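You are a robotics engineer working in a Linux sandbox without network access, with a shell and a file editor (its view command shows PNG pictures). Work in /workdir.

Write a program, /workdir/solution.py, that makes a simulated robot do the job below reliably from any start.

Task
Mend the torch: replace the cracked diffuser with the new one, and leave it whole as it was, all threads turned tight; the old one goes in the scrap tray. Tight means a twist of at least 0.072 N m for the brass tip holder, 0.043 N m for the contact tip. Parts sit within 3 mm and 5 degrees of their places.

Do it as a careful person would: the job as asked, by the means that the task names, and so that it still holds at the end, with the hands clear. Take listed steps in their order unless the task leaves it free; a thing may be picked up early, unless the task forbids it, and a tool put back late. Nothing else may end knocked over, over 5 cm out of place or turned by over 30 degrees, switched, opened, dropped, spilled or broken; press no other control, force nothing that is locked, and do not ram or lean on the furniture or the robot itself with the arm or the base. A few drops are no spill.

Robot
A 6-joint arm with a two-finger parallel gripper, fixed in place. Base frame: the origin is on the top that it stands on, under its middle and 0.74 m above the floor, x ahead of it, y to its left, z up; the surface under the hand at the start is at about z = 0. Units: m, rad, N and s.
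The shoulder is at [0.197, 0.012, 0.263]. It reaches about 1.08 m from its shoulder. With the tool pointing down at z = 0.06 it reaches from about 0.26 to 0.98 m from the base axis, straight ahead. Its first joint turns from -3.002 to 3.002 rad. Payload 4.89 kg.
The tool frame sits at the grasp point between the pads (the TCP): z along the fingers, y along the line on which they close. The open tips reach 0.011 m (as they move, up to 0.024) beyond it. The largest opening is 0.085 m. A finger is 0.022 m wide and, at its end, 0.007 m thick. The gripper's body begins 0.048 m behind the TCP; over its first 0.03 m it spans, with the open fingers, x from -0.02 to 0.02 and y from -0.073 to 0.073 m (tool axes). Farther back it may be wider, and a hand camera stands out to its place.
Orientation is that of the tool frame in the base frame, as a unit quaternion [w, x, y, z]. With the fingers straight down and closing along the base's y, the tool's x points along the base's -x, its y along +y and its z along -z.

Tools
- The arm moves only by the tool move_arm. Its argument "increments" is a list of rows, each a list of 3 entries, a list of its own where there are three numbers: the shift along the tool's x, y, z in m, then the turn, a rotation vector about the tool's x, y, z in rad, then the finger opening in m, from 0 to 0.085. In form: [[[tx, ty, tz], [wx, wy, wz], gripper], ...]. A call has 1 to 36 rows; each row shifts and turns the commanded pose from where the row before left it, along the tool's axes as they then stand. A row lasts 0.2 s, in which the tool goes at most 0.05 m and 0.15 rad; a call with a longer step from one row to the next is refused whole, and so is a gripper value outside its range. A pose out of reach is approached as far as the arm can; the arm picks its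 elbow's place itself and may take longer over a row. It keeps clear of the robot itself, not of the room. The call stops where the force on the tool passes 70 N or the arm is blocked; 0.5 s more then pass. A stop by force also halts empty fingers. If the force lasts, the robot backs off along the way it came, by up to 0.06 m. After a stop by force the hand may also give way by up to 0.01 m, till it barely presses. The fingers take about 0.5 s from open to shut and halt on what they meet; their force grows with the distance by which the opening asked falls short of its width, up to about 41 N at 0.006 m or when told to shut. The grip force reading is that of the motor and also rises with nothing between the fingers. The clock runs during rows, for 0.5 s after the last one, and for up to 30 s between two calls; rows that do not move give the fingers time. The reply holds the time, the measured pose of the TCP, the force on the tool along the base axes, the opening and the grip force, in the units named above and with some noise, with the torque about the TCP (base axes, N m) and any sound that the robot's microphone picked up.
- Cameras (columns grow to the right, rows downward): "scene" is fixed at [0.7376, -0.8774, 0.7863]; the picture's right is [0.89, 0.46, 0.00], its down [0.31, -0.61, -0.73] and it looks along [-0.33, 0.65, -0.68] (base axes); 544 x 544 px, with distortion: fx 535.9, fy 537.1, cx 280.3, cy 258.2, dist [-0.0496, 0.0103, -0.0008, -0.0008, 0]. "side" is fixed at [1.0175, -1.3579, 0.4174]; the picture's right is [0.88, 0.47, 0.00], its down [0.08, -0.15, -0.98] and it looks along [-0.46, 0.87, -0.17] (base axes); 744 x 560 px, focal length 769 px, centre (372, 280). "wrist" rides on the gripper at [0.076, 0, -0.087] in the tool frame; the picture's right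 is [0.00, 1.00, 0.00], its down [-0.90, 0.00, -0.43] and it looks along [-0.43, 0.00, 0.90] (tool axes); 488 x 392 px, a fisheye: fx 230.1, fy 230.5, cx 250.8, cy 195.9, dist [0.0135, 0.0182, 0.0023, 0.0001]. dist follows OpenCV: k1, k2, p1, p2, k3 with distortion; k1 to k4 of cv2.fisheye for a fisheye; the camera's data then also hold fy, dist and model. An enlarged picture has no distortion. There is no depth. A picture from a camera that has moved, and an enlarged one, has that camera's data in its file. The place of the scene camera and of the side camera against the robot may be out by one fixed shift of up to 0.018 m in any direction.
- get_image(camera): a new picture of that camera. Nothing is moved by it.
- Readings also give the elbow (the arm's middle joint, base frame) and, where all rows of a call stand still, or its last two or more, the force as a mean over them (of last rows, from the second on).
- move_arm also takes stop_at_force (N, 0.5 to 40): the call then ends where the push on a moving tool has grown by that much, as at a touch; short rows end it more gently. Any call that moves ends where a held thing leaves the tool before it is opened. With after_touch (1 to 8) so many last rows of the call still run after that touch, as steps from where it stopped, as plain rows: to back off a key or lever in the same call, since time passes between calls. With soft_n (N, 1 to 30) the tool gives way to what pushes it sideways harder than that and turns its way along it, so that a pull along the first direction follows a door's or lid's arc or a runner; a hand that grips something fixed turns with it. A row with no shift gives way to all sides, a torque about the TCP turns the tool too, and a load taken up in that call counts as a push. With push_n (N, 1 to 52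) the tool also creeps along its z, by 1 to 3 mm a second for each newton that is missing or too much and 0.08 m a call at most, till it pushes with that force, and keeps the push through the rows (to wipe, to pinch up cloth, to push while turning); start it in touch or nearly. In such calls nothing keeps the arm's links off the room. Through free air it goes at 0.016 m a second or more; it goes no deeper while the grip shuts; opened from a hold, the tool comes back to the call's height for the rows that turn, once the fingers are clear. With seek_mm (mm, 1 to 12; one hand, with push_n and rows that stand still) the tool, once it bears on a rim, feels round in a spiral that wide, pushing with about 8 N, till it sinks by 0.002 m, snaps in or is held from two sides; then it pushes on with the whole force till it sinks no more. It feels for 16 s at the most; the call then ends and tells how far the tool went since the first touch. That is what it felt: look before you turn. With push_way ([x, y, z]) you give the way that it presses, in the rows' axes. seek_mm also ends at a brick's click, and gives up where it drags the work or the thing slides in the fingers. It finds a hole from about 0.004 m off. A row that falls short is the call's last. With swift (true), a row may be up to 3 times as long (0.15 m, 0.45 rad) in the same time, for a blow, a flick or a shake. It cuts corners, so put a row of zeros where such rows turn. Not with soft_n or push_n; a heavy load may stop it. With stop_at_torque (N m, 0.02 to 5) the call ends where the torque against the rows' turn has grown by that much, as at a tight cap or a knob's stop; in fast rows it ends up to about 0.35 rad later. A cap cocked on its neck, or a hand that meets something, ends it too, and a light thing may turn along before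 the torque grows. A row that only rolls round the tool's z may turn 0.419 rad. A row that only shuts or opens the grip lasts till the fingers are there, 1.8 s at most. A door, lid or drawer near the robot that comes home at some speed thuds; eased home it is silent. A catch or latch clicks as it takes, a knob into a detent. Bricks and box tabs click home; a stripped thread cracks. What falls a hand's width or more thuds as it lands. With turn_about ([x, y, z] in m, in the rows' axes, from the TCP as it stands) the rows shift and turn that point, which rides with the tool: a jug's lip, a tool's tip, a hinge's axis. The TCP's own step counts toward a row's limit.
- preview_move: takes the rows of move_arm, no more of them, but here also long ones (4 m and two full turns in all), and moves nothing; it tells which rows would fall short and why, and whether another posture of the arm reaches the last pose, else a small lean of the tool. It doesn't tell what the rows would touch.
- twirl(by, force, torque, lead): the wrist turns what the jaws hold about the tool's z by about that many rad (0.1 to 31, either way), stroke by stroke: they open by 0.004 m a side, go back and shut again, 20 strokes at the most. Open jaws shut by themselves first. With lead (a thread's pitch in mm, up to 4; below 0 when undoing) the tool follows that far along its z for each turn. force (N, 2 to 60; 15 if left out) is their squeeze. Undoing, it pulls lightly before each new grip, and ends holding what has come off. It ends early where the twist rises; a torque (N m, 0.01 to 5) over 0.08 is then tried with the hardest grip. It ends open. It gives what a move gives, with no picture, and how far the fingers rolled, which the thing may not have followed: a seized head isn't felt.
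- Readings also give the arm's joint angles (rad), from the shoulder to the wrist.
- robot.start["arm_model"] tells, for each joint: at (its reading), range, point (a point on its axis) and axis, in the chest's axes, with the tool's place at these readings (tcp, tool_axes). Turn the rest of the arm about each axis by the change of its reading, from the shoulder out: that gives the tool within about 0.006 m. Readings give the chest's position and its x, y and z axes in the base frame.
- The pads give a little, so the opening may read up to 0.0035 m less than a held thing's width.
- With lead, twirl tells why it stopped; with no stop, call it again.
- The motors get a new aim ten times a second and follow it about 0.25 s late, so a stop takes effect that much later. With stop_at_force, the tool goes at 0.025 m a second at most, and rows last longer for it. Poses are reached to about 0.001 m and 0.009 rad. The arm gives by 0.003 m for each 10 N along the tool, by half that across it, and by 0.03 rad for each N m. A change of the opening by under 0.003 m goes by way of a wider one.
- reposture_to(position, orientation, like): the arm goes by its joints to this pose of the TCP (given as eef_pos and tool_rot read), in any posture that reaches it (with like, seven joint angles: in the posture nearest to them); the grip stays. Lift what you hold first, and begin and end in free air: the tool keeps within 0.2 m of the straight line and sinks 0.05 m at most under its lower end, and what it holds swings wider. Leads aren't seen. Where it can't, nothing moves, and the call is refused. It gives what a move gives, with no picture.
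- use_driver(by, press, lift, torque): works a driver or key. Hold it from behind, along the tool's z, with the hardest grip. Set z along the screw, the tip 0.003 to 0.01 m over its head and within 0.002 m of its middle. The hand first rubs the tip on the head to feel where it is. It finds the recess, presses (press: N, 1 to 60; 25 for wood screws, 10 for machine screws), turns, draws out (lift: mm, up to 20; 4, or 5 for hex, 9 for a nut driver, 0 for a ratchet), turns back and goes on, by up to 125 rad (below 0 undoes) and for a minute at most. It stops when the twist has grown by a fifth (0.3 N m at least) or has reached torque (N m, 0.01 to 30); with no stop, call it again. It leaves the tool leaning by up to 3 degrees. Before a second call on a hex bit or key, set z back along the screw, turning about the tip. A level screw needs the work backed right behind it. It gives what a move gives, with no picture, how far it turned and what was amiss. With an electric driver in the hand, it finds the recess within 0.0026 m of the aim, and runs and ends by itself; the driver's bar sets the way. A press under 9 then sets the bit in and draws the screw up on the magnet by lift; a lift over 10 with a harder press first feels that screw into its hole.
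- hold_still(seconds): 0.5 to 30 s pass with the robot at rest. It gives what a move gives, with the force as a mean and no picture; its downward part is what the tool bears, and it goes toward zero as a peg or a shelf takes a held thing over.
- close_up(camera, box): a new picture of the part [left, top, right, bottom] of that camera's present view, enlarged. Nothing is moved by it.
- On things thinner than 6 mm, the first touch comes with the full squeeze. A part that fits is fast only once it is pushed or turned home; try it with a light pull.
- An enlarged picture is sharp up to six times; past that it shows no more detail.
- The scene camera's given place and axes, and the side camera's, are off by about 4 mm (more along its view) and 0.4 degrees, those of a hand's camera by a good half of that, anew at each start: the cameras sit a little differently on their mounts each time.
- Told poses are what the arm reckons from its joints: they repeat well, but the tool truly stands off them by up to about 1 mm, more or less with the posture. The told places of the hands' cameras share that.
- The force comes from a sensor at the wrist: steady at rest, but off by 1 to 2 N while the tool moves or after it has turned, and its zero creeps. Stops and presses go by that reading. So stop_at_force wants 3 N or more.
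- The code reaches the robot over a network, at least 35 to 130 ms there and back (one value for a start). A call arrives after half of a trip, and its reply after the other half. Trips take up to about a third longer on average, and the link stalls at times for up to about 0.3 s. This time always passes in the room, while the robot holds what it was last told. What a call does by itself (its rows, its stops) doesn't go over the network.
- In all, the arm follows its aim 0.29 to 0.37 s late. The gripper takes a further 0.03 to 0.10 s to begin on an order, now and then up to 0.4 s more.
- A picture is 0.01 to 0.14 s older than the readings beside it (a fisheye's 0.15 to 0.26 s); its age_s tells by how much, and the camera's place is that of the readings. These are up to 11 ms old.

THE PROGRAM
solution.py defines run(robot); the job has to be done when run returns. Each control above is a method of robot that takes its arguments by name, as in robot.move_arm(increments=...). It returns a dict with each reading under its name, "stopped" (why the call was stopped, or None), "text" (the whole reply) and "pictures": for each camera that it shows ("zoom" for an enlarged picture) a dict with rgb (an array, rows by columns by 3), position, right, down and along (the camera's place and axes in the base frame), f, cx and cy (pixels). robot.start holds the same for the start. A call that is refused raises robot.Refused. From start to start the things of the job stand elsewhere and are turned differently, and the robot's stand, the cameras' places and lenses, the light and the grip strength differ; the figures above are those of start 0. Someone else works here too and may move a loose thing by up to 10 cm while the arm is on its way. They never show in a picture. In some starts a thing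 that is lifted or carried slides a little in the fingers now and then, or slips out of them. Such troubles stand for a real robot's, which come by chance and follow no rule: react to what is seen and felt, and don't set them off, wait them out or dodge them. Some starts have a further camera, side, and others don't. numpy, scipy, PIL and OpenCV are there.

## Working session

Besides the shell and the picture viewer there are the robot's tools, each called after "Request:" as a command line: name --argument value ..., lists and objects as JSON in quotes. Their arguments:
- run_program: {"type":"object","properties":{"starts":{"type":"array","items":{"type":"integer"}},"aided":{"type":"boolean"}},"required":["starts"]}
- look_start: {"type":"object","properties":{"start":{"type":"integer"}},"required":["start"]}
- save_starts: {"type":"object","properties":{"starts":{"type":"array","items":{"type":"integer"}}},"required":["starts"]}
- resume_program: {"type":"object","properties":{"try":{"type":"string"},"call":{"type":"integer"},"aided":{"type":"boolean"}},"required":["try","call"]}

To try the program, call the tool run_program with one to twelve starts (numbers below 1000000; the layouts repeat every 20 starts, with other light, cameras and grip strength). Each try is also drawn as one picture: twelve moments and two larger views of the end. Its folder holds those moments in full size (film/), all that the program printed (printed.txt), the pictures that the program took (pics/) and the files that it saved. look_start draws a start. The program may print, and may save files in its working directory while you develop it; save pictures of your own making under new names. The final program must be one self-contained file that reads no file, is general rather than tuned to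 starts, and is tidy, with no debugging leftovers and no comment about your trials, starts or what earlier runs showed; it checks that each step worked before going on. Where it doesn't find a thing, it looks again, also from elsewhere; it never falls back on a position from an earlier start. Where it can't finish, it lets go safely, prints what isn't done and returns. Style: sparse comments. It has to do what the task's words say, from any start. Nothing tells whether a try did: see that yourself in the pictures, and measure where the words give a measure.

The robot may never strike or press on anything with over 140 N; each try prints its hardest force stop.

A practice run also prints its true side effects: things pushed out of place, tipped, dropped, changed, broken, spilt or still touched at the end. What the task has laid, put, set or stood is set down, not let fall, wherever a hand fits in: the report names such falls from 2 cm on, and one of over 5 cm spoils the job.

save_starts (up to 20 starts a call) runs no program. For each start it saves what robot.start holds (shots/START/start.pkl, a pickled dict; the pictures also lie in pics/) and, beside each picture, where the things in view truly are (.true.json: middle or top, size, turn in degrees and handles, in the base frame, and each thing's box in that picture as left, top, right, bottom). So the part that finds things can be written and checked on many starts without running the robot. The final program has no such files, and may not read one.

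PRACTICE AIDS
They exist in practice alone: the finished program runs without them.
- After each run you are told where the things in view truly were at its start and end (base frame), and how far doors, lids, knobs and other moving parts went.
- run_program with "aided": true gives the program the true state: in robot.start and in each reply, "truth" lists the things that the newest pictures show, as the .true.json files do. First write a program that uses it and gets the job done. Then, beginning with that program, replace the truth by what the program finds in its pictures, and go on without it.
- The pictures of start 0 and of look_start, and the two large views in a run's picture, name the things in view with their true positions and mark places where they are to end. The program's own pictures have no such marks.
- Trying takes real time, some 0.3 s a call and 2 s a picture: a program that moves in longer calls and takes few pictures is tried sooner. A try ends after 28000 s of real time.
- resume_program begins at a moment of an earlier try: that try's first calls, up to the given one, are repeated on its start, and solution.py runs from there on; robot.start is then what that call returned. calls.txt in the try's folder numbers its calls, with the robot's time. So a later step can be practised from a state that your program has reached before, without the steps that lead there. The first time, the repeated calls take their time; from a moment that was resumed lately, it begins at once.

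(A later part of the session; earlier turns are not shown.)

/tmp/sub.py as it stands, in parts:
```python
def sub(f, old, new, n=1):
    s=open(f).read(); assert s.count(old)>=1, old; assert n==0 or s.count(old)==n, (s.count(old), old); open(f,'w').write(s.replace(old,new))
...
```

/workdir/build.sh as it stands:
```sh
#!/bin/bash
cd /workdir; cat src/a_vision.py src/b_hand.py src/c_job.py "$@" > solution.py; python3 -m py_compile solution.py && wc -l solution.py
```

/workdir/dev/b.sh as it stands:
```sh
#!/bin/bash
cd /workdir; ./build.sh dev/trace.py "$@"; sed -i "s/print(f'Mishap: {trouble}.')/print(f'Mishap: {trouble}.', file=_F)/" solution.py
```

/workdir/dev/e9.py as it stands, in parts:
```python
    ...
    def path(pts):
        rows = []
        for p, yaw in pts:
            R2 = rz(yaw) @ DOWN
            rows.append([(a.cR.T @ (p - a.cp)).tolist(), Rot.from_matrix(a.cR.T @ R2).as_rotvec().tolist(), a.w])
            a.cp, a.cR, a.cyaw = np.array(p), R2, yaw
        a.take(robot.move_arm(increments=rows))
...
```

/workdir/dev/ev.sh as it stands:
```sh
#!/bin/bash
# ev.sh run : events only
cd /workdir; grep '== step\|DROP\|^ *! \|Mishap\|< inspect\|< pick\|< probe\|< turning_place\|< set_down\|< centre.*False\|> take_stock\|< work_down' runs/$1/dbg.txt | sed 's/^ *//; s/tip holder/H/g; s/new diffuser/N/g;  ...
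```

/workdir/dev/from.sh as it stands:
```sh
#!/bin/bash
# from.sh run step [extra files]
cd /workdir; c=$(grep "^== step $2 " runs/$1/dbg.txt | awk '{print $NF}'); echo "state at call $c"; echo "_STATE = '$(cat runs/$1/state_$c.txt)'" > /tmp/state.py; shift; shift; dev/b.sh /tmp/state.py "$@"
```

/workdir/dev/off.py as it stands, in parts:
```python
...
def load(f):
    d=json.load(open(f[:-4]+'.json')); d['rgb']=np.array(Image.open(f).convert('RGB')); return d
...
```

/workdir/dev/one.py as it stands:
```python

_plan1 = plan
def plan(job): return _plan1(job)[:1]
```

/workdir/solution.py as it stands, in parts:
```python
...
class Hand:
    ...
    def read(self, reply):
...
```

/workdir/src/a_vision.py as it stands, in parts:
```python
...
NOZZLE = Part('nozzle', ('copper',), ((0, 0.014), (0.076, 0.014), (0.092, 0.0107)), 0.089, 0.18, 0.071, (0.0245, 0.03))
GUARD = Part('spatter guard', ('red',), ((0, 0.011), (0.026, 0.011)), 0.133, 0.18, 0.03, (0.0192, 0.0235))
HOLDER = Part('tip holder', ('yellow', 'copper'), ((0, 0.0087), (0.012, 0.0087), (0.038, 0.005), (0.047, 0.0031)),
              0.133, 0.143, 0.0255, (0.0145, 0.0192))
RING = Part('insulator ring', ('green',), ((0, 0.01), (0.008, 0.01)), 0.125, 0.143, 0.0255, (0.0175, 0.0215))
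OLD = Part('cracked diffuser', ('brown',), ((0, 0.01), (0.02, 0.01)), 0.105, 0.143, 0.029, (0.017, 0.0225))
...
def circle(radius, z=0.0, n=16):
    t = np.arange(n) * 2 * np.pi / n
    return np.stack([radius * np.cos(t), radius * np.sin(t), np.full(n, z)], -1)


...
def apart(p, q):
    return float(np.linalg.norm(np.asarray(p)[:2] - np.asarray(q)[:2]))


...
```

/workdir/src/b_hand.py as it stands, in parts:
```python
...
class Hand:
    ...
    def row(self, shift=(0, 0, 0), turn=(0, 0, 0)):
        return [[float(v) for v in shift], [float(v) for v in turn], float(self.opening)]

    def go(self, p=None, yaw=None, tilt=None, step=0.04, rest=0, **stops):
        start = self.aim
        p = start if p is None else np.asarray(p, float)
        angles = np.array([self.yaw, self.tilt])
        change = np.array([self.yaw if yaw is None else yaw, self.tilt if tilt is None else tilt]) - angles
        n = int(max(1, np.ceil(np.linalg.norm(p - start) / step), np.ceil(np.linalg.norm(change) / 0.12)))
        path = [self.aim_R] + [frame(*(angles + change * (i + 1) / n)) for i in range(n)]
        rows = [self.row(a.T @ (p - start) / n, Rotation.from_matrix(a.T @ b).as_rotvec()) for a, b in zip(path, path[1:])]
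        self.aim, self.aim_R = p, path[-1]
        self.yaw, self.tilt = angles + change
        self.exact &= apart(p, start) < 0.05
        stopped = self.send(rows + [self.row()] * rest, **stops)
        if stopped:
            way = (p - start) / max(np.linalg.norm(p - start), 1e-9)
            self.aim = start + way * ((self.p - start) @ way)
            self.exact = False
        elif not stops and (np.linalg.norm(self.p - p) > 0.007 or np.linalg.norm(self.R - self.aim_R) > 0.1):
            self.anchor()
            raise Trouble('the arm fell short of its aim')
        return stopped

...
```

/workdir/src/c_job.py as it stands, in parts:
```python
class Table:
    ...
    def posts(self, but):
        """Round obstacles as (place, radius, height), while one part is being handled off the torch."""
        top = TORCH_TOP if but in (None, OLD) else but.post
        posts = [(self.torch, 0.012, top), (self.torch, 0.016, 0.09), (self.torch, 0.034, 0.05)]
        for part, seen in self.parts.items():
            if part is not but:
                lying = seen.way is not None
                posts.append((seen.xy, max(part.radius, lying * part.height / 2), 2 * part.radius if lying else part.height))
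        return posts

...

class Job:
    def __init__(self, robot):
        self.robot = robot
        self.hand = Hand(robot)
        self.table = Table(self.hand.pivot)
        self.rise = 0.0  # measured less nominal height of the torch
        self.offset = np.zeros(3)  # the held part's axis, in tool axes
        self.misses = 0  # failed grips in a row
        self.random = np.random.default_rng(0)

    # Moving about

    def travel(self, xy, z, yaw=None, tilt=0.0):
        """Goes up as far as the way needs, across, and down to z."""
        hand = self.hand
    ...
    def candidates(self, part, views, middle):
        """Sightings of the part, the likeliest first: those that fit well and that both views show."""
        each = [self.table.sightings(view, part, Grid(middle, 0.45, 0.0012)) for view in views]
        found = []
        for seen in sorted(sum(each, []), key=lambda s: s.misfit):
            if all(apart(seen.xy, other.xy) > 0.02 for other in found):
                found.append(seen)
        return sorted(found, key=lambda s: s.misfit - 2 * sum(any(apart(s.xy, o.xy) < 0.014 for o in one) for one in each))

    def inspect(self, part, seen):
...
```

```bash
cd /workdir; sed -n 390,770p src/c_job.py; cat dev/trace.py
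```

```text
    def snatch(self, part, seen):
        """Grips the part in the way that has most room, or after misses in other ways too; true if it is held."""
        lying = seen.way is not None
        grips = []
        for turn in np.arange(16) * np.pi / 8:
            straight, askew = (abs(np.cos(turn)), abs(np.sin(turn))) if lying else (1, 0)
            opening = 2 * part.radius * straight + part.height * askew + 0.012
            yaw = self.hand.fold(turn + (seen.way if lying else 0), seen.xy)
            if opening > 0.07 or yaw is None:
                continue
            along = (-0.35 * part.height, 0.35 * part.height) if lying and straight > 0.99 else ()
            for shift, tilt in product((0, -0.007, 0.007, *along), (0.0, LEANS[0] / 2, LEANS[0])):
                p = at(seen.xy + (shift - 0.005 * bool(tilt)) * heading(yaw), 0.026 if lying else part.hold)
                p[2] += 0.002 * bool(tilt)
                cost = 0.003 * (3 * askew * straight + askew / 2 + 0.3 * bool(shift) - tilt)
                luck = self.random.normal(0, 0.0015 * min(self.misses, 4))
                grips.append((min(self.room(p, yaw, tilt, part, opening), 0.012) - cost + luck, p, yaw, tilt, opening))
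        return self.pick(part, *max(grips, key=lambda grip: grip[0])[1:])

    def turning_place(self, part):
        """A place and a yaw at which the hand has room at both of its leans."""
        hand, table = self.hand, self.table
        spare = table.freedom(part)[::6, ::6]
        best, most = None, -np.inf
        for xy, free in zip(table.grid.xy[::6, ::6][spare > -0.03], spare[spare > -0.03]):
            reach = apart(xy, hand.pivot)
            for turn in np.arange(-0.6 if reach < 0.6 else -1.8, 1.9, 0.4):
                yaw = hand.middle_yaw(xy) + turn
                if reach < 0.38 or apart(xy + 0.21 * heading(yaw), hand.pivot) > 0.82:
                    continue
                room = min(self.room(at(xy, 0.024), yaw, tilt, part) for tilt in LEANS)
                score = min(room, 0.035) + 0.5 * min(free, 0) - 0.02 * apart(xy, table.torch)
                if room > 0.005 and score > most:
                    best, most = (xy, yaw), score
        if best is None:
            raise Trouble(f'there is no room to stand the {part.name} up')
        return best

    def turn_over(self, part, seen):
        """Gives the part a quarter turn: it is gripped with the hand leaning one way and set down with it leaning
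        the other way. Where that grip has no room or fails, the part is only moved."""
        place, facing = self.turning_place(part)
        lying = seen.way is not None
        length, thickness = (part.height, 2 * part.radius) if lying else (2 * part.radius, part.height)
        way = seen.way + np.pi if lying else facing
        yaw = self.hand.fold(way, seen.xy)
        p = at(seen.xy + (length / 2 - min(0.024, length + 0.008)) * heading(way), 0.03)
        if self.misses or yaw is None or self.room(p, yaw, LEANS[0], part) < 0.004:
            self.move_clear(part, seen)
        elif self.pick(part, p, yaw, LEANS[0], part.opening):
            left = Sighting(place - (0.03 - thickness / 2) * heading(facing), None if lying else facing + np.pi)
            self.lay_down(part, at(place, 0.03), facing, LEANS[1], left)

    def move_clear(self, part, seen):
        """Moves the part, as it lies or stands, to where there is room to turn it over."""
        hand = self.hand
        place, yaw = self.turning_place(part)
        if self.snatch(part, seen):
            left = Sighting(place, None)
            if seen.way is not None:
                middle = hand.middle_yaw(place)
                yaw = middle + np.clip(wrap(hand.yaw + yaw + np.pi - seen.way - middle), -2.7, 2.7)
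                left.way = seen.way + yaw - hand.yaw
            self.lay_down(part, at(place, hand.aim[2]), yaw, hand.tilt, left)

    def lay_down(self, part, p, yaw, tilt, left):
        if not self.set_down(part, p[:2], p[2], yaw, tilt):
            raise Trouble(f'the {part.name} could not be set down')
        self.table.parts[part] = left

    # Parts on the torch

    def grip_height(self, part):
        return part.seat + part.hold + self.rise

    def over_torch(self, z, yaw=None):
        hand = self.hand
        if yaw is None:
            middle = hand.middle_yaw(self.table.torch)
            yaw = np.clip(hand.yaw, middle - 2.2, middle + 2.2)
        self.travel(self.table.torch, z, yaw)

    def probe(self, part):
        """Feels for the part's top with the fingertips: how far over its seat it is, None if it is not on the torch."""
        hand = self.hand
        top = part.seat + part.height + FINGERTIP + self.rise
        start = max(part.post + part.height + FINGERTIP + self.rise, top + 0.01) + 0.005
        self.over_torch(start)
        hand.set_fingers(0.0 if part is HOLDER else 0.0145)
        touched = hand.touch(top - 0.0045)
        height = hand.p[2] - top
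        hand.to_height(hand.p[2] + 0.006)
        return height if touched and height > -0.003 else None

    def take_hold(self, part, height=0.0, yaw=None):
        """Grips the part on the torch, so far over its seat."""
        hand = self.hand
        hand.set_fingers(part.opening)
        z = self.grip_height(part) + height
        self.over_torch(z, yaw)
        if not hand.grasp(part):
            hand.set_fingers(part.opening)
            raise Trouble(f'the {part.name} was not found on the torch')
        self.offset = np.zeros(3)

    def regrip(self, part, turn=0.0, z=None, widths=None):
        hand = self.hand
        hand.set_fingers(0.026)
        if turn:
            hand.spin(turn)
        if z is not None:
            hand.go(at(self.table.torch, z))
        if not hand.grasp(part, widths):
            raise Slipped(f'the {part.name} got away')

    def find_flats(self):
        """Turns the hand until the fingers lie on the holder's flats, where it is narrowest."""
        hand = self.hand
        side = -np.sign(hand.roll) or 1
        for _ in range(5):
            before = hand.width
            if before < 0.0165:
                return
            self.regrip(HOLDER, -side * (np.pi / 6 - np.arccos(min(before / 0.0184, 1))))
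            if hand.width > before:
                side = -side

    def wind(self, roll):
        """The turn, in whole flats, that brings the wrist nearest to this angle without passing it."""
        flats = (self.hand.roll - roll) / (np.pi / 3)
        return (np.ceil(flats) if roll > 0 else np.floor(flats)) * np.pi / 3

    def is_fast(self, force=5):
        """Tries the held part with a light pull and comes back; stays up if it follows."""
        hand = self.hand
        z = hand.aim[2]
        if not hand.to_height(z + 0.006, stop_at_force=force):
            return False
        hand.to_height(z)
        return True

    def unscrew(self):
        hand = self.hand
        stroke = 4 * np.pi / 3
        z = hand.aim[2]
        self.find_flats()
        for _ in range(14):
            self.regrip(HOLDER, self.wind(2.85), z)
            z += PITCH * stroke / (2 * np.pi)
            hand.to_height(z + 0.0005)
            hand.spin(stroke)
            if not self.is_fast():
                return
        raise Trouble('the tip holder did not come off')

    def take_off(self, part, height):
        """Moves the part to the table, or the cracked one to the tray."""
        hand = self.hand
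        if height is None:
            self.fetch(part)
        else:
            self.take_hold(part, height, hand.middle_yaw(self.table.torch) - 2.0 if part is HOLDER else None)
            if part is HOLDER:
                self.unscrew()
            hand.to_height(part.post + part.hold + self.rise + CLEARANCE, step=0.008)
        if part is OLD:
            self.scrap(part)
        else:
            self.park(part)

    def axis_point(self, z, nudge=0.0):
        """Where the TCP must be for the held part to be on the torch's axis."""
        return at(self.table.torch + nudge, z) - self.hand.aim_R @ self.offset

    def work_down(self, part, z, nudges):
        """Lowers the held part towards z; where it catches, twists it under a light press, a little aside each time."""
        hand = self.hand
        hand.touch(z - 0.003)
        for nudge in nudges:
            if hand.p[2] < z + 0.0045:
                break
            level = hand.p[2]
            hand.to_height(level + 0.0007)
            hand.go(self.axis_point(level + 0.0007, nudge), hand.yaw + 0.45 * (hand.roll > -2.4))
            hand.to_height(level - 0.002)
            hand.spin(-0.45, 0.12)
            hand.touch(z - 0.003)
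        return hand.p[2] - z

    def push_on(self, part):
        """Seats the held part; lets go only if it is well down over the torch."""
        hand = self.hand
        z = self.grip_height(part)
        entry = z + SNAP * (part is NOZZLE)
        left = self.work_down(part, entry, NUDGES[:7])
        safe = part.post - part.seat - (0.035 if part in (NOZZLE, GUARD) else 0.007)
        if hand.p[2] - z > safe:
            left = self.work_down(part, entry, NUDGES[7:])
        if hand.p[2] - z > safe:
            hand.to_height(hand.p[2] + 0.01)
            raise Trouble(f'the {part.name} did not go over the torch')
        if part is NOZZLE and left < 0.006:
            hand.touch(z - 0.006, 25)
        hand.to_height(hand.p[2])

    def start_thread(self):
        """Turns the held holder into its thread, until a pull no longer lifts it."""
        hand = self.hand
        entry = self.grip_height(HOLDER) + THREAD
        for nudge in NUDGES:
            hand.go(self.axis_point(hand.aim[2], nudge))
            hand.touch(entry - 0.008)
            z = hand.p[2]
            hand.to_height(z - 0.0015)
            self.turn_in()
            hand.to_height(hand.p[2])
            if self.is_fast():
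                return
            hand.to_height(z + 0.004)
            hand.spin(hand.roll + 2.5)
        hand.to_height(entry + 0.02)
        raise Trouble('the tip holder did not take the thread')

    def turn_in(self):
        """One clockwise stroke; true if the twist rose."""
        hand = self.hand
        while hand.roll < 1.3:
            if hand.spin(-np.pi / 3, 0.15, stop_at_torque=0.1):
                return True
        return False

    def tighten(self, needed, widths=None):
        """Turns the holder or its tip on in small steps, to about twice the twist needed; true if that is well passed."""
        hand = self.hand
        hand.set_fingers(0.026)
        if hand.roll > 1.8:
            hand.spin(2 * np.pi / 3)
        zero, felt = hand.mean_twist(), 0.0
        self.regrip(HOLDER, widths=widths)
        for _ in range(16):
            hand.spin(-0.03)
            felt = max(felt, hand.twist - zero)
            if felt > 2.1 * needed:
                break
        hand.set_fingers(0.026)
        return felt + zero - hand.mean_twist() > 1.4 * needed

    def screw_on(self):
        hand = self.hand
        self.start_thread()
        z = self.grip_height(HOLDER) + 0.002
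        self.regrip(HOLDER, 0.0, z)
        self.find_flats()
        for _ in range(14):
            self.regrip(HOLDER, self.wind(-2.85), z)
            hand.to_height(z - 0.001)
            if self.turn_in() and self.tighten(HOLDER_TWIST):
                return
        raise Trouble('the tip holder did not come tight')

    def tighten_tip(self):
        hand = self.hand
        z, widths = self.grip_height(HOLDER) + 0.0245, (0.008, 0.0125)
        hand.set_fingers(0.026)
        self.over_torch(z)
        for _ in range(12):
            if self.tighten(TIP_TWIST, widths):
                return
            self.regrip(HOLDER, self.wind(-2.85), z, widths)
            self.turn_in()
        raise Trouble('the contact tip did not come tight')

    def put_on(self, part, height):
        """Fits the part, and feels whether its top is then at the right height."""
        hand, table = self.hand, self.table
        unwound = hand.middle_yaw(table.torch) + 2.5
        if height is None:
            self.fetch(part)
            z = part.post + part.hold + self.rise
            self.over_torch(z + CLEARANCE, unwound if part is HOLDER else None)
            hand.go(self.axis_point(z + CLEARANCE / 2))
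        else:
            self.take_hold(part, height, unwound if part is HOLDER else hand.yaw + np.copysign(np.pi / 2, hand.roll))
        table.parts.pop(part, None)
        if part is HOLDER:
            self.screw_on()
        else:
            self.push_on(part)
        hand.set_fingers(part.opening)
        height = self.probe(part)
        if height is None or height > 0.002:
            raise Trouble(f'the {part.name} is not seated')

    def measure_torch(self):
        height = self.probe(NOZZLE)
        if height is None or height > 0.01:
            raise Trouble('the nozzle was not felt where it was seen')
        self.rise = height

    def check_scrap(self):
        """Looks whether the cracked diffuser is in the tray, and puts it there if not."""
        table = self.table
        for _ in range(3):
            self.hand.set_fingers(0.05)
            self.locate_tray()
            seen = self.inspect(OLD, Sighting(table.tray, None)) or self.locate(OLD)
            if seen is None:
                break
            if table.in_tray(seen.xy):
                return
            try:
                self.fetch(OLD)
                self.scrap(OLD)
            except Slipped as trouble:
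                print(f'Mishap: {trouble}.')
        raise Trouble('the cracked diffuser was not seen in the tray')

    # Mishaps

    def persist(self, step, part, height):
        """Takes a step, and again after each mishap. height is the part's over its seat, None if it is off the torch."""
        for attempt in range(9):
            try:
                if attempt:
                    self.let_go()
                    height = self.probe(part)
                    if height is not None:
                        self.table.parts.pop(part, None)
                return step(part, height)
            except Trouble as trouble:
                print(f'Mishap: {trouble}.')
        raise Trouble(f'too many mishaps with the {part.name}')

    def let_go(self, level=0.24):
        """Leaves what is held on the torch or on the table, and lifts the open hand."""
        hand = self.hand
        part = hand.load
        if part and not (apart(hand.p, self.table.torch) < 0.01 and hand.p[2] - part.hold < part.post - 0.004):
            try:
                self.park(part)
            except Trouble:
                if hand.load:
                    hand.touch(0.012, 3)
        hand.set_fingers(max(0.04, min(hand.width + 0.012, 0.085)))
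        hand.anchor()
        hand.go(hand.within_reach(hand.aim, max(hand.aim[2], level)))
        if hand.tilt:
            hand.go(tilt=0.0)


NUDGES = np.vstack([np.zeros(3), circle(0.0008, n=6), circle(0.0016, n=8), circle(0.0026, n=10)])[:, :2]


def plan(job):
    steps = [('find the torch', job.find_torch, ()), ('measure the torch', job.measure_torch, ())]
    steps += [(f'take off the {p.name}', job.persist, (job.take_off, p, 0.0)) for p in (NOZZLE, GUARD, HOLDER, RING, OLD)]
    steps += [(f'fit the {p.name}', job.persist, (job.put_on, p, None)) for p in (NEW, RING, HOLDER)]
    steps += [('tighten the contact tip', job.tighten_tip, ())]
    steps += [(f'fit the {p.name}', job.persist, (job.put_on, p, None)) for p in (GUARD, NOZZLE)]
    steps += [('see the cracked diffuser in the tray', job.check_scrap, ())]
    return steps


def run(robot):
    job = Job(robot)
    steps = plan(job)
    try:
        while steps:
            _, step, arguments = steps[0]
            step(*arguments)
            steps.pop(0)
        print('The torch is mended.')
    except (Trouble, robot.Refused) as trouble:
        print(f'Stopped: {trouble}. Not done: ' + '; '.join(name for name, _, _ in steps) + '.')
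    try:
        job.let_go(0.34)
    except (Trouble, robot.Refused) as trouble:
        print(f'The hand could not be cleared: {trouble}.')


import sys as _sys, functools as _ft, time as _time, traceback as _tb
_F = open('dbg.txt', 'w', buffering=1)
_D = [0]; _N = [0]
def _fmt(v):
    if isinstance(v, Part): return v.name
    if isinstance(v, Sighting): return 'S(%.4f %.4f way=%s mis=%.2f%s)' % (*v.xy, None if v.way is None else round(float(v.way), 2), v.misfit, ' UP' * bool(v.upturned))
    if isinstance(v, (float, np.floating)): return '%.4f' % v
    if isinstance(v, np.ndarray): return str(np.round(v, 4).tolist()) if v.size < 5 else 'arr'
    if isinstance(v, (list, tuple)): return '[' + ','.join(_fmt(x) for x in v[:6]) + ']'
    if isinstance(v, (View, Grid, Job, Table, Hand)) or callable(v): return ''
    return str(v)
def _wrap(f, name, enter=True):
    @_ft.wraps(f)
    def g(*a, **k):
        s = name + '(' + ' '.join(_fmt(x) for x in a).strip() + ')'
        if enter: print(' ' * _D[0] + '> ' + s, file=_F)
        _D[0] += 1
        try: r = f(*a, **k)
        except BaseException as e:
            print(' ' * (_D[0] - 1) + '! ' + name, repr(e), file=_F); raise
        finally: _D[0] -= 1
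        if r is not None or name in ('probe', 'inspect', 'locate'): print(' ' * _D[0] + '< ' + s + ' = ' + _fmt(r), file=_F)
        return r
    return g
for _n, _f in list(vars(Job).items()):
    if callable(_f) and _n not in ('__init__', 'travel', 'over_torch', 'axis_point', 'grip_height', 'wind', 'best_yaw', 'regrip', 'overview', 'room', 'hover'):
        setattr(Job, _n, _wrap(_f, _n))
for _n in ('find_torch', 'find_tray', 'find_mouth', 'find_part'):
    globals()[_n] = _wrap(globals()[_n], _n, False)
_SKIP = ('time_s','eef_pos','tool_rot','force','torque','width','grasp_force','joint angles','elbow','chest position','chest axes', 'mean force', "joints allow a turn about the tool's z of")
class _Proxy:
    def __init__(s, robot): s._r = robot; s.start = robot.start; s.Refused = robot.Refused
    def __getattr__(s, n):
        f = getattr(s._r, n)
        def g(**k):
            r = f(**k); _N[0] += 1
            fr = _sys._getframe(1); names = []
            while fr and len(names) < 3:
                if fr.f_code.co_name not in ('g', 'send', 'go', '<genexpr>', 'to_height'): names.append(fr.f_code.co_name)
                fr = fr.f_back
            if 'eef_pos' not in r: print(' ' * _D[0] + '. #%d picture' % _N[0], file=_F)
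            else:
                ex = [l[:60] for l in r['text'].split('\n') if l.split(':')[0] not in _SKIP and n == 'move_arm']
                print(' ' * _D[0] + '. #%d t%.0f %s p%s q6 %.2f w%.4f F%s Tz%.3f %s' % (_N[0], r['time_s'], '/'.join(names[:2]), r['eef_pos'], r['joint angles'][-1], r['width'], r['force'], r['torque'][2], ex or ''), file=_F)
            return r
        return g
import pickle as _pk, zlib as _zl, base64 as _b64
_STATE = None
_PARTS = {p.name: p for p in (NOZZLE, GUARD, HOLDER, RING, OLD, NEW)}
def _dump(job, i):
    t, h = job.table, job.hand
    if t.grid is None: return
    d = dict(i=i, torch=t.torch, tray=t.tray, tray_angle=t.tray_angle, parts={p.name: vars(s) for p, s in t.parts.items()}, taken=t.taken, tall=t.tall < 0,
             rise=job.rise, wood=h.wood, shift=h.camera_shift, lens=dict(h.lens, rgb=np.zeros_like(h.lens['rgb'])))
    open('state_%d.txt' % _N[0], 'w').write(_b64.b64encode(_zl.compress(_pk.dumps(d))).decode())
def _restore(job):
    d = _pk.loads(_zl.decompress(_b64.b64decode(_STATE))); t, h = job.table, job.hand
    t.torch, t.tray, t.tray_angle, t.taken = d['torch'], d['tray'], d['tray_angle'], d['taken']
    t.parts = {_PARTS[k]: Sighting(**v) for k, v in d['parts'].items()}
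    t.grid = Grid(t.torch, 0.6, 0.003); t.tall = t.grid.distance_to(d['tall']); t.unmark()
    job.rise, h.wood, h.camera_shift, h.lens = d['rise'], d['wood'], d['shift'], d['lens']
    return d['i']
_plan = plan
def plan(job):
    def one(i, f):
        def g(*a): _dump(job, i); print('== step', i, 'after call', _N[0], file=_F); return f(*a)
        return g
    steps = [(n, one(i, f), a) for i, (n, f, a) in enumerate(_plan(job))]
    return steps[_restore(job):] if _STATE else steps
_run = run
def run(robot):
    try: _run(_Proxy(robot))
    except Exception:
        print('CRASH'); _tb.print_exc(file=_F); print(_tb.format_exc()[-200:])
```

```bash
cd /workdir; cp -r src bak/src_v3; dev/ev.sh 034_start36 130 | tail -30; dev/from.sh 034_start36 5 dev/one.py; sed -n 178,186p runs/034_start36/calls.txt | cut -c1-150
```

```text
< turning_place(R) = [[0.5506, -0.2542],-0.9225]
< pick(R [0.4867, -0.3683, 0.03] -2.5343 -0.5236 0.0200) = False
< inspect(R S(0.4818 -0.3717 2.18 0.52)) = S(0.4817 -0.3718 2.13 0.46)
< turning_place(R) = [[0.5506, -0.2542],-0.9225]
< pick(R [0.4766, -0.375, 0.026] 0.5640 0.0000 0.0200) = False
< inspect(R S(0.4817 -0.3718 2.13 0.46)) = S(0.4819 -0.3719 -0.96 0.52)
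< turning_place(R) = [[0.5506, -0.2542],-0.9225]
< pick(R [0.4819, -0.3719, 0.026] -0.9650 0.0000 0.0320) = False
< inspect(R S(0.4819 -0.3719 -0.96 0.52)) = S(0.4817 -0.3718 2.13 0.50)
< turning_place(R) = [[0.5506, -0.2542],-0.9225]
< pick(R [0.4817, -0.3718, 0.026] -3.3720 0.0000 0.0318) = False
< inspect(R S(0.4817 -0.3718 2.13 0.50)) = S(0.4817 -0.3718 2.14 0.50)
< turning_place(R) = [[0.5506, -0.2542],-0.9225]
< pick(R [0.4817, -0.3718, 0.026] -0.2133 0.0000 0.0318) = False
< inspect(R S(0.4817 -0.3718 2.14 0.50)) = S(0.4819 -0.3719 2.18 0.52)
< turning_place(R) = [[0.5506, -0.2542],-0.9225]
< pick(R [0.4819, -0.3719, 0.026] -1.7517 0.0000 0.0318) = False
< inspect(R S(0.4819 -0.3719 2.18 0.52)) = S(0.4815 -0.3719 5.28 0.49)
< turning_place(R) = [[0.5506, -0.2542],-0.9225]
< pick(R [0.4815, -0.3719, 0.026] -1.7870 0.0000 0.0318) = False
< inspect(R S(0.4815 -0.3719 5.28 0.49)) = S(0.4818 -0.3716 2.14 0.51)
< turning_place(R) = [[0.5506, -0.2542],-0.9225]
< pick(R [0.4818, -0.3716, 0.026] 1.3555 0.0000 0.0318) = False
< inspect(R S(0.4818 -0.3716 2.14 0.51)) = S(0.4819 -0.3715 2.18 0.44)
< turning_place(R) = [[0.5506, -0.2542],-0.9225]
< pick(R [0.477, -0.375, 0.026] 0.6101 0.0000 0.0200) = False
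! fetch Trouble('the R could not be picked up')
! take_off Trouble('the R could not be picked up')
Mishap: the R could not be picked up.
! persist Trouble('too many mishaps with the R')
state at call 170
1374 solution.py
178 258.3 s move_arm
179 259.7 s move_arm
180 260.8 s move_arm
181 261.9 s move_arm
182 263.9 s move_arm
183 265.0 s move_arm
184 266.0 s move_arm
185 267.1 s move_arm
186 268.3 s move_arm
```

Request:
resume_program --try "034_start36" --call 182

```text
start 36: the program ran to its end; ended at 476 s after 153 calls; force stops 0; side effects: none; picture: runs/037_start36/film.png
truly, at the start (base frame, m): diffuser middle [0.635, -0.535, 0.01], turned -77.0 degrees; copper nozzle middle [0.449, -0.357, 0.135], turned -45.0 degrees; scrap top [0.54, -0.438, 0.004], turned 128.0 degrees; scrap tray middle [0.54, -0.438, 0.014], turned 128.0 degrees
truly, at the end (base frame, m): diffuser middle [0.635, -0.535, 0.01], turned -77.0 degrees; insulator ring middle [0.587, -0.338, 0.004], turned 139.0 degrees; spatter guard middle [0.431, -0.495, 0.013], turned -117.0 degrees; brass tip holder middle [0.431, -0.218, 0.011], turned 162.0 degrees; contact tip middle [0.431, -0.218, 0.031], turned 162.0 degrees; copper nozzle middle [0.31, -0.374, 0.046], turned -77.0 degrees; cracked diffuser middle [0.449, -0.357, 0.115], turned -45.0 degrees; scrap top [0.541, -0.439, 0.004], turned 129.0 degrees; leaflet middle [0.781, -0.206, 0.133], turned -64.0 degrees; scrap tray middle [0.541, -0.439, 0.014], turned 129.0 degrees
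The torch is mended.
```

```bash
cd /workdir; dev/ev.sh 037_start36 130; grep -n DROP runs/034_start38/dbg.txt runs/034_start45/dbg.txt; dev/from.sh 034_start38 8 dev/one.py
```

```text
== step 5 after call 0
! take_hold Trouble('the R was not found on the torch')
! take_off Trouble('the R was not found on the torch')
Mishap: the R was not found on the torch.
< probe(R) = None
> take_stock([,])
< inspect(R S(0.4813 -0.3740 2.3 1.91)) = S(0.4768 -0.3770 5.29 0.33)
< turning_place(R) = [[0.4786, -0.5962],0.3068]
< turning_place(R) = [[0.4786, -0.5962],0.3068]
< pick(R [0.4867, -0.3838, 0.028] -3.7429 -0.2618 0.0335) = False
< inspect(R S(0.4768 -0.3770 5.29 0.33)) = S(0.4822 -0.3720 5.28 0.50)
< turning_place(R) = [[0.4786, -0.5962],0.3068]
< turning_place(R) = [[0.4786, -0.5962],0.3068]
< pick(R [0.4939, -0.3747, 0.028] -3.3643 -0.2618 0.0318) = False
< inspect(R S(0.4822 -0.3720 5.28 0.50)) = S(0.4821 -0.3720 2.18 0.42)
< turning_place(R) = [[0.4786, -0.5962],0.3068]
< turning_place(R) = [[0.4786, -0.5962],0.3068]
< pick(R [0.4922, -0.3785, 0.028] -3.7116 -0.2618 0.0335) = True
< set_down(R [0.4786, -0.5962] 0.0395 -2.4421 -0.2618) = True
< inspect(R S(0.4786 -0.5962 3.45 0.00)) = S(0.4703 -0.6036 3.61 0.55)
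< turning_place(R) = [[0.4786, -0.5962],0.3068]
< pick(R [0.4596, -0.609, 0.03] 0.4709 -0.5236 0.0420) = True
< set_down(R [0.4786, -0.5962] 0.0300 0.3068 1.0472) = True
< inspect(R S(0.4595 -0.6022 None 0.00)) = S(0.4607 -0.6017 None 0.37)
< pick(R [0.4607, -0.6017, 0.0255] -1.1189) = True
< set_down(R [0.5866, -0.3382] 0.0255) = True
runs/034_start38/dbg.txt:170:DROP tip holder aside call 117
runs/034_start38/dbg.txt:302:DROP insulator ring over call 191
runs/034_start38/dbg.txt:475:DROP new diffuser over call 288
runs/034_start38/dbg.txt:652:DROP insulator ring aside call 390
runs/034_start45/dbg.txt:171:DROP tip holder over call 118
state at call 365
1374 solution.py
```

Request:
resume_program --try "034_start38" --call 392

```text
start 38: the program ran to its end; ended at 637 s after 86 calls; force stops 0; side effects: none; picture: runs/038_start38/film.png
truly, at the start (base frame, m): diffuser middle [0.506, -0.493, 0.01], turned -155.0 degrees; copper nozzle middle [0.449, -0.357, 0.135], turned -45.0 degrees; scrap top [0.629, -0.46, 0.004], turned -45.0 degrees
truly, at the end (base frame, m): diffuser middle [0.449, -0.357, 0.115], turned -112.0 degrees; insulator ring middle [0.449, -0.357, 0.129], turned 133.0 degrees; spatter guard middle [0.431, -0.219, 0.013], turned -34.0 degrees; brass tip holder middle [0.416, -0.492, 0.011], turned -98.0 degrees; contact tip middle [0.416, -0.492, 0.031], turned -98.0 degrees; copper nozzle middle [0.311, -0.374, 0.046], turned -151.0 degrees; cracked diffuser middle [0.632, -0.459, 0.014], turned -39.0 degrees; scrap top [0.629, -0.46, 0.004], turned -45.0 degrees; scrap tray middle [0.629, -0.46, 0.014], turned -45.0 degrees; leaflet middle [0.582, -0.054, 0.133], turned -47.0 degrees
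The torch is mended.
```

```bash
cd /workdir; dev/ev.sh 038_start38 130;  dev/from.sh 034_start45 4 dev/one.py
```

```text
== step 8 after call 0
< inspect(R S(0.5904 -0.3516 None 0.51)) = None
> take_stock([,])
< inspect(R S(0.4240 -0.3987 None 0.62)) = S(0.4264 -0.3973 None 0.17)
< turning_place(R) = [[0.4972, -0.5783],0.6999]
< pick(R [0.4179, -0.4058, 0.0275] 0.7854 -0.2618 0.0320) = True
< set_down(R [0.4972, -0.5783] 0.0335 0.6999 -0.2618) = True
< inspect(R S(0.4972 -0.5783 None 0.00)) = S(0.5058 -0.5710 None 0.16)
< pick(R [0.5058, -0.571, 0.0255] -1.0847) = True
< work_down(R 0.1506 arr) = -0.0006
< probe(R) = -0.0001
state at call 47
1374 solution.py
```

Request:
resume_program --try "034_start45" --call 120

```text
start 45: the program ran to its end; ended at 305 s after 89 calls; force stops 0; side effects: none; picture: runs/039_start45/film.png
truly, at the start (base frame, m): diffuser middle [0.458, -0.335, 0.01], turned 27.0 degrees; spatter guard middle [0.414, -0.392, 0.146], turned -45.0 degrees; contact tip middle [0.414, -0.392, 0.164], turned -45.0 degrees; copper nozzle middle [0.414, -0.392, 0.135], turned -45.0 degrees; scrap top [0.393, -0.542, 0.004], turned 131.0 degrees
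truly, at the end (base frame, m): diffuser middle [0.458, -0.335, 0.01], turned 27.0 degrees; insulator ring middle [0.414, -0.393, 0.129], turned -46.0 degrees; spatter guard middle [0.498, -0.503, 0.013], turned -47.0 degrees; brass tip holder middle [0.393, -0.254, 0.011], turned 123.0 degrees; contact tip middle [0.393, -0.254, 0.031], turned 123.0 degrees; copper nozzle middle [0.276, -0.41, 0.046], turned -151.0 degrees; cracked diffuser middle [0.414, -0.393, 0.115], turned -46.0 degrees; scrap top [0.393, -0.542, 0.004], turned 131.0 degrees; leaflet middle [0.556, -0.109, 0.133], turned -66.0 degrees; scrap tray middle [0.393, -0.542, 0.014], turned 131.0 degrees
The torch is mended.
```

```bash
cd /workdir; dev/ev.sh 039_start45 130;  dev/b.sh
```

```text
== step 4 after call 0
! take_hold Trouble('the H was not found on the torch')
! take_off Trouble('the H was not found on the torch')
Mishap: the H was not found on the torch.
< probe(H) = None
> take_stock([,])
< inspect(H S(0.4247 -0.3043 4.03 1.89)) = S(0.4242 -0.3031 3.99 0.39)
< turning_place(H) = [[0.5333, -0.6319],0.7021]
< turning_place(H) = [[0.5333, -0.6319],0.7021]
< pick(H [0.4242, -0.3031, 0.026] -1.1185 0.0000 0.0621) = True
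< set_down(H [0.5333, -0.6319] 0.0320 -1.2614 0.0000) = True
< inspect(H S(0.5333 -0.6319 3.84 0.00)) = S(0.5337 -0.6305 3.87 0.52)
< turning_place(H) = [[0.5333, -0.6319],0.7021]
< pick(H [0.5333, -0.6308, 0.03] 0.7316 -0.5236 0.0394) = True
< set_down(H [0.5333, -0.6319] 0.0300 0.7021 1.0472) = True
< inspect(H S(0.5170 -0.6457 None 0.00)) = S(0.5149 -0.6473 None 0.45)
< pick(H [0.5149, -0.6473, 0.0255] -1.1279) = True
< set_down(H [0.3923, -0.2539] 0.0255) = True
1370 solution.py
```

Request:
run_program --starts '[46]'

```text
start 46: the program ran to its end; ended at 624 s after 462 calls; force stops 0; side effects: none; picture: runs/040_start46/film.png
truly, at the start (base frame, m): diffuser middle [0.384, -0.315, 0.01], turned 115.0 degrees; spatter guard middle [0.449, -0.357, 0.146], turned -45.0 degrees; contact tip middle [0.449, -0.357, 0.164], turned -45.0 degrees; copper nozzle middle [0.449, -0.357, 0.135], turned -45.0 degrees; scrap top [0.629, -0.46, 0.004], turned -45.0 degrees
truly, at the end (base frame, m): diffuser middle [0.449, -0.357, 0.115], turned 78.0 degrees; spatter guard middle [0.449, -0.357, 0.146], turned -61.0 degrees; contact tip middle [0.449, -0.357, 0.164], turned -20.0 degrees; copper nozzle middle [0.449, -0.357, 0.135], turned -136.0 degrees; cracked diffuser middle [0.632, -0.459, 0.014], turned -39.0 degrees; scrap top [0.629, -0.46, 0.004], turned -45.0 degrees; scrap tray middle [0.629, -0.46, 0.014], turned -45.0 degrees
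The torch is mended.
```

View /workdir/runs/040_start46/film.png

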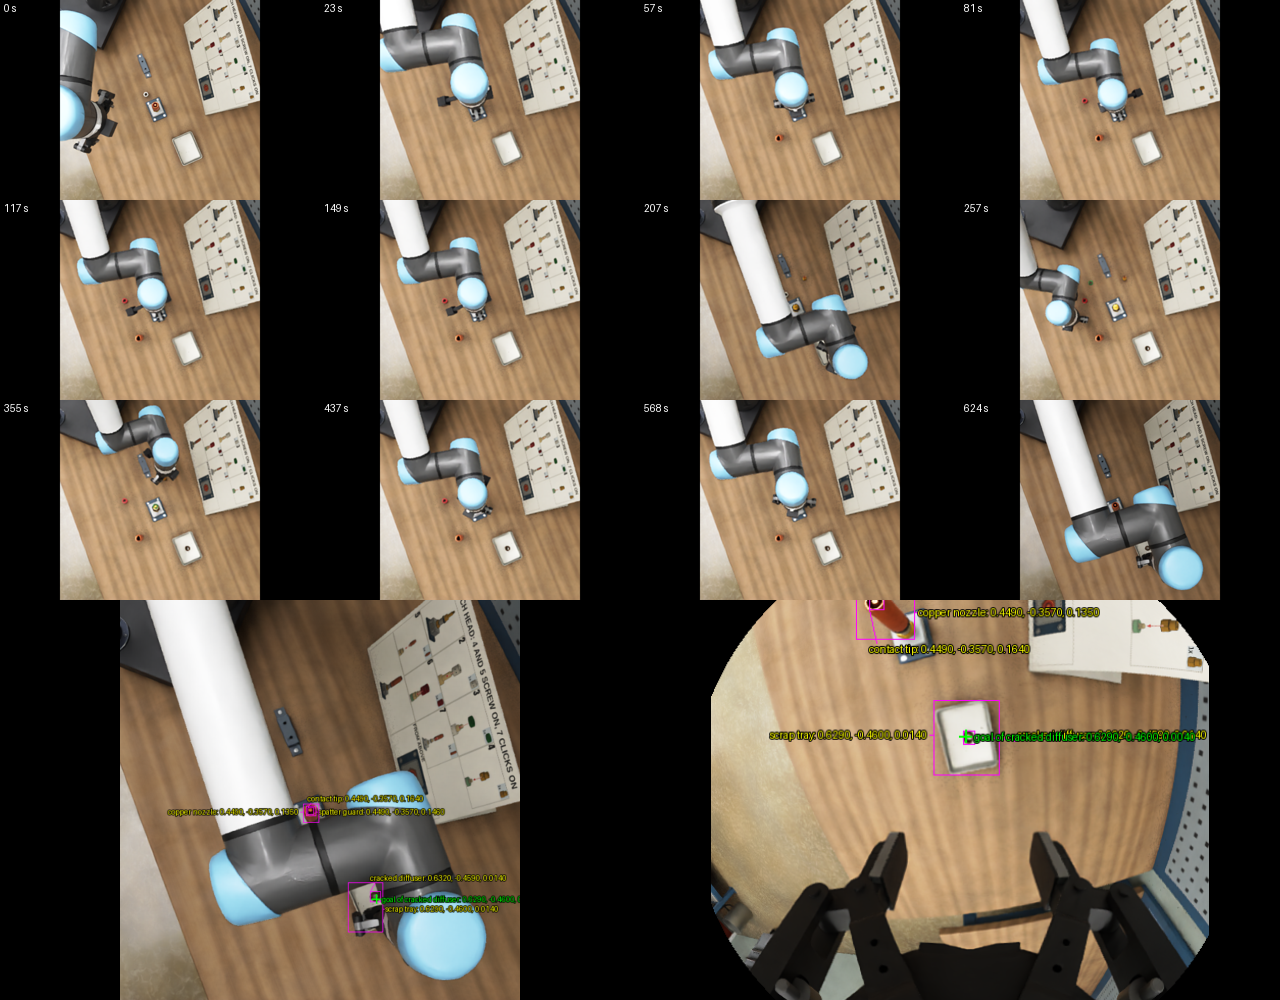

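```bash
cd /workdir; dev/ev.sh 040_start46 130; cat dev/sum.sh; cat dev/stats.py; ls runs/040_start46
```

```text
== step 0 after call 0
> take_stock([,])
== step 1 after call 16
< probe(Z) = 0.0004
== step 2 after call 21
< set_down(Z [0.431, -0.4945] 0.0710) = True
== step 3 after call 34
< set_down(G [0.311, -0.3745] 0.0300) = True
== step 4 after call 47
< set_down(H [0.431, -0.2185] 0.0255) = True
== step 5 after call 122
< set_down(R [0.302, -0.2905] 0.0255) = True
== step 6 after call 136
< set_down(O [0.632, -0.4585] 0.0330) = True
== step 7 after call 152
< inspect(N S(0.3828 -0.3149 None 1.74)) = S(0.3838 -0.3146 None 0.22)
< pick(N [0.3838, -0.3146, 0.029] -0.6831) = True
< centre(N) = False
< set_down(N [0.305, -0.4585] 0.0290) = True
< inspect(N S(0.3050 -0.4585 None 0.00)) = S(0.3048 -0.4588 None 0.21)
< pick(N [0.3048, -0.4588, 0.029] -1.3418) = True
< work_down(N 0.1344 arr) = -0.0007
< probe(N) = -0.0001
== step 8 after call 199
< inspect(R S(0.3020 -0.2905 None 0.00)) = S(0.3014 -0.2905 None 0.20)
< pick(R [0.3014, -0.2905, 0.0255] -1.6309) = True
< work_down(R 0.1509 arr) = -0.0007
< probe(R) = -0.0001
== step 9 after call 229
< inspect(H S(0.4310 -0.2185 None 0.00)) = S(0.4311 -0.2178 None 0.33)
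< pick(H [0.4311, -0.2178, 0.0255] -0.4584) = True
! put_on Slipped('the H slipped out')
Mishap: the H slipped out.
< probe(H) = None
< inspect(H S(0.4311 -0.2178 None 0.33)) = S(0.4314 -0.2174 None 0.29)
< pick(H [0.4314, -0.2174, 0.0255] -0.4572) = True
< probe(H) = -0.0005
== step 10 after call 364
== step 11 after call 385
< inspect(G S(0.3110 -0.3745 None 0.00)) = S(0.3108 -0.3738 None 0.33)
< pick(G [0.3108, -0.3738, 0.03] -1.2828) = True
< work_down(G 0.1634 arr) = -0.0005
< probe(G) = -0.0001
== step 12 after call 421
< inspect(Z S(0.4310 -0.4945 None 0.00)) = S(0.4299 -0.4931 None 1.00)
< pick(Z [0.4299, -0.4931, 0.071] -1.1468) = True
< work_down(Z 0.1704 arr) = -0.0007
< probe(Z) = 0.0001
== step 13 after call 451
< inspect(O S(0.6310 -0.4595 None 0.00)) = S(0.6328 -0.4605 None 0.19)
#!/bin/bash
cd /workdir; grep -v '^ *\. \|find_part\|> is_fast\|> turn_in\|candidates\|> set_down\|> probe\|> inspect\|> locate\|> centre\|> work_down\|> tighten(' runs/$1/dbg.txt | cut -c1-${2:-170} | uniq -c | sed -e 's/^ *1 //'
import glob,re,sys,collections
HOLD={'nozzle':.071,'spatter guard':.03,'tip holder':.0255,'insulator ring':.0255,'cracked diffuser':.033,'new diffuser':.029}
mis=collections.defaultdict(list)
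for f in sorted(sum([glob.glob(f'/workdir/runs/{p}_start*/dbg.txt') for p in sys.argv[1:]],[])):
    out=[]; cur=None; L=open(f).read().split('\n')
    for i,l in enumerate(L):
        m=re.search(r'> set_down\(([a-z ]+) \[(.*)',l)
        if m: cur=m.group(1); plain=m.group(2).count(' ')<=2
        m=re.search(r'touch/set_down p\[[^,]*,[^,]*, ([\d.]+)\]',l)
        if m and plain: out.append('%s%+.1f'%(cur[:2],1000*(float(m.group(1))-HOLD[cur])))
        m=re.search(r'< inspect\(([a-z ]+) S.*= S\(\S+ \S+ way=(\S+) mis=([\d.]+)',l)
        if m: mis[m.group(1),m.group(2)!='None'].append(float(m.group(3)))
    print(f.split('/')[3],' '.join(out),end=' | ')
print()
for k,v in sorted(mis.items()): print(k,len(v),[x for x in sorted(v)[-12:]])
calls.txt
dbg.txt
film
film.png
pics
printed.txt
solution.py
state_122.txt
state_136.txt
state_152.txt
state_16.txt
state_199.txt
state_21.txt
state_229.txt
state_34.txt
state_364.txt
state_385.txt
state_421.txt
state_451.txt
state_47.txt
```

```bash
cd /workdir; ./build.sh; awk 'length > 120 {print FILENAME": "FNR": "length}' src/*; python3 -m pyflakes solution.py 2>&1 | head; python3 - <<'E'
import re,collections
s=open('solution.py').read()
names=set(re.findall(r'def (\w+)',s))|set(re.findall(r'^(\w+) =',s,re.M))|set(re.findall(r'self\.(\w+) =',s))
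for n in sorted(names):
    c=len(re.findall(r'\b'+n+r'\b',s))
    if c<3: print(n,c,end='; ')
E
grep -n 'self.force\|hand.force' solution.py; cat dev/sub.py
```

```text
1294 solution.py
src/b_hand.py: 131: 123
src/c_job.py: 39: 125
src/c_job.py: 218: 123
src/c_job.py: 622: 122
src/c_job.py: 710: 121
src/c_job.py: 745: 122
python3.13: No module named pyflakes
JOINT 2; PITCH 2; SNAP 2; SURVEY_Z 2; THREAD 2; agrees 2; blank 2; bulk 2; chart 2; check_scrap 2; clear_height 2; find_axis 2; find_mouth 2; find_part 2; free_place 2; hole_share 2; measure_torch 2; plan 2; push_on 2; realign 2; run 1; screw_on 2; slack 2; start_thread 2; sure 2; take_off 2; tighten_tip 2; turn_over 2; unscrew 2; 364:        self.force = np.array(reply['force'], float)
def sub(f, old, new, n=1):
    s=open(f).read(); assert s.count(old)>=1, old; assert n==0 or s.count(old)==n, (s.count(old), old); open(f,'w').write(s.replace(old,new))
def between(f, a, b, new):
    s=open(f).read(); i=s.index(a); j=s.index(b, i) if b else len(s); open(f,'w').write(s[:i]+new+s[j:])
A,B,C='/workdir/src/a_vision.py','/workdir/src/b_hand.py','/workdir/src/c_job.py'
```

```bash
cd /workdir; python3 - <<'E'
exec(open('dev/sub.py').read())
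sub(B,"        self.force = np.array(reply['force'], float)\n","")
sub(B,"""        rows = [self.row(a.T @ (p - start) / n, Rotation.from_matrix(a.T @ b).as_rotvec()) for a, b in zip(path, path[1:])]
""","""        rows = [self.row(a.T @ (p - start) / n, Rotation.from_matrix(a.T @ b).as_rotvec())
                for a, b in zip(path, path[1:])]
""")
sub(C,"""            if part is not but:
                lying = seen.way is not None
                posts.append((seen.xy, max(part.radius, lying * part.height / 2), 2 * part.radius if lying else part.height))
""","""            if part is not but:
                standing, lying = (part.radius, part.height), (max(part.radius, part.height / 2), 2 * part.radius)
                posts.append((seen.xy, *(standing if seen.way is None else lying)))
""")
sub(C,"""        return sorted(found, key=lambda s: s.misfit - 2 * sum(any(apart(s.xy, o.xy) < 0.014 for o in one) for one in each))
""","""
        def witnesses(seen):
            return sum(any(apart(seen.xy, other.xy) < 0.014 for other in one) for one in each)

        return sorted(found, key=lambda seen: seen.misfit - 2 * witnesses(seen))
""")
sub(C,'''"""Turns the holder or its tip on in small steps, to about twice the twist needed; true if that is well passed."""''',
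 '''"""Turns the holder or its tip on in small steps, to about twice the twist needed; true if it is tight."""''')
sub(C,'''"""Takes a step, and again after each mishap. height is the part's over its seat, None if it is off the torch."""''',
 '''"""Takes a step, and again after each mishap. height: the part's over its seat, None if it is elsewhere."""''')
sub(C,"""NUDGES = np.vstack([np.zeros(3), circle(0.0008, n=6), circle(0.0016, n=8), circle(0.0026, n=10)])[:, :2]


""","")
sub(C,"""class Job:
    def __init__""","""class Job:
    \"\"\"The steps of the repair. Each one checks its result and raises Trouble if it did not work.\"\"\"

    # Sideways shifts that are tried in turn where a part catches on the torch.
    NUDGES = np.vstack([np.zeros(3), circle(0.0008, n=6), circle(0.0016, n=8), circle(0.0026, n=10)])[:, :2]

    def __init__""")
sub(C,"entry, NUDGES","entry, self.NUDGES",2)
sub(C,"in NUDGES:","in self.NUDGES:")
sub(C,"""    steps += [(f'take off the {p.name}', job.persist, (job.take_off, p, 0.0)) for p in (NOZZLE, GUARD, HOLDER, RING, OLD)]
""","""    steps += [(f'take off the {p.name}', job.persist, (job.take_off, p, 0.0))
              for p in (NOZZLE, GUARD, HOLDER, RING, OLD)]
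""")
E
awk 'length > 120 {print FILENAME": "FNR": "length}' src/*
cat > dev/blind.py <<'E'

_run2 = run
def run(robot):
    for p in robot.start['pictures'].values():
        p['rgb'] = np.zeros_like(np.asarray(p['rgb'])) + 100
    _run2(robot)
_plan2 = plan
def plan(job): return _plan2(job)[:2]
E
dev/b.sh dev/blind.py; ls runs | tail -50 | tr '\n' ' '; grep -h "find_axis" runs/030_start*/dbg.txt | grep '<' | cut -c1-60
```

```text
1385 solution.py
025_start4 025_start5 025_start6 025_start7 025_start8 025_start9 026_start1 027_start8 028_start5 029_start14 030_start14 030_start15 030_start16 030_start17 030_start18 030_start19 030_start20 030_start21 030_start22 030_start23 030_start24 030_start25 031_start25 032_start26 032_start27 032_start28 032_start29 032_start30 032_start31 032_start32 032_start33 033_start34 034_start35 034_start36 034_start37 034_start38 034_start39 034_start40 034_start41 034_start42 034_start43 034_start44 034_start45 034_start48 035_start44 036_start44 037_start36 038_start38 039_start45 040_start46  < find_axis([0.449, -0.359] [,]) = True
 < find_axis([0.516, -0.286] [,]) = True
 < find_axis([0.453, -0.359] [,]) = True
 < find_axis([0.413, -0.32] [,]) = True
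 < find_axis([0.446, -0.359] [,]) = True
 < find_axis([0.378, -0.427] [,]) = True
 < find_axis([0.484, -0.25] [,]) = True
 < find_axis([0.378, -0.426] [,]) = True
 < find_axis([0.376, -0.359] [,]) = True
 < find_axis([0.343, -0.391] [,]) = True
 < find_axis([0.481, -0.322] [,]) = True
 < find_axis([0.414, -0.393] [,]) = True
```

```bash
cd /workdir; for s in $(seq 0 19); do python3 - <<E
import json,glob
f=glob.glob('shots/$s/*scene*.true.json')+glob.glob('shots/$s/pics/*scene*.true.json')
if f:
    d=json.load(open(f[0])); d=d if isinstance(d,list) else d.get('things',d)
    try: print($s,[ (t['name'][:6],t.get('middle')) for t in d if 'nozzle' in t['name'] or 'leaflet' in t['name']])
    except Exception as e: print($s,str(d)[:200])
E
done
```

```text
0 [('copper', None)]
1 [('copper', None)]
2 [('copper', None), ('leafle', None)]
3 [('copper', None), ('leafle', None)]
4 [('copper', None)]
5 [('copper', None)]
6 [('copper', None)]
7 [('copper', None), ('leafle', None)]
8 [('copper', None)]
9 [('copper', None)]
10 [('copper', None)]
11 [('copper', None), ('leafle', None)]
12 [('copper', None), ('leafle', None)]
13 [('copper', None)]
14 [('copper', None), ('leafle', None)]
15 [('copper', None), ('leafle', None)]
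16 [('copper', None), ('leafle', None)]
17 [('copper', None), ('leafle', None)]
18 [('copper', None), ('leafle', None)]
19 [('copper', None), ('leafle', None)]
```

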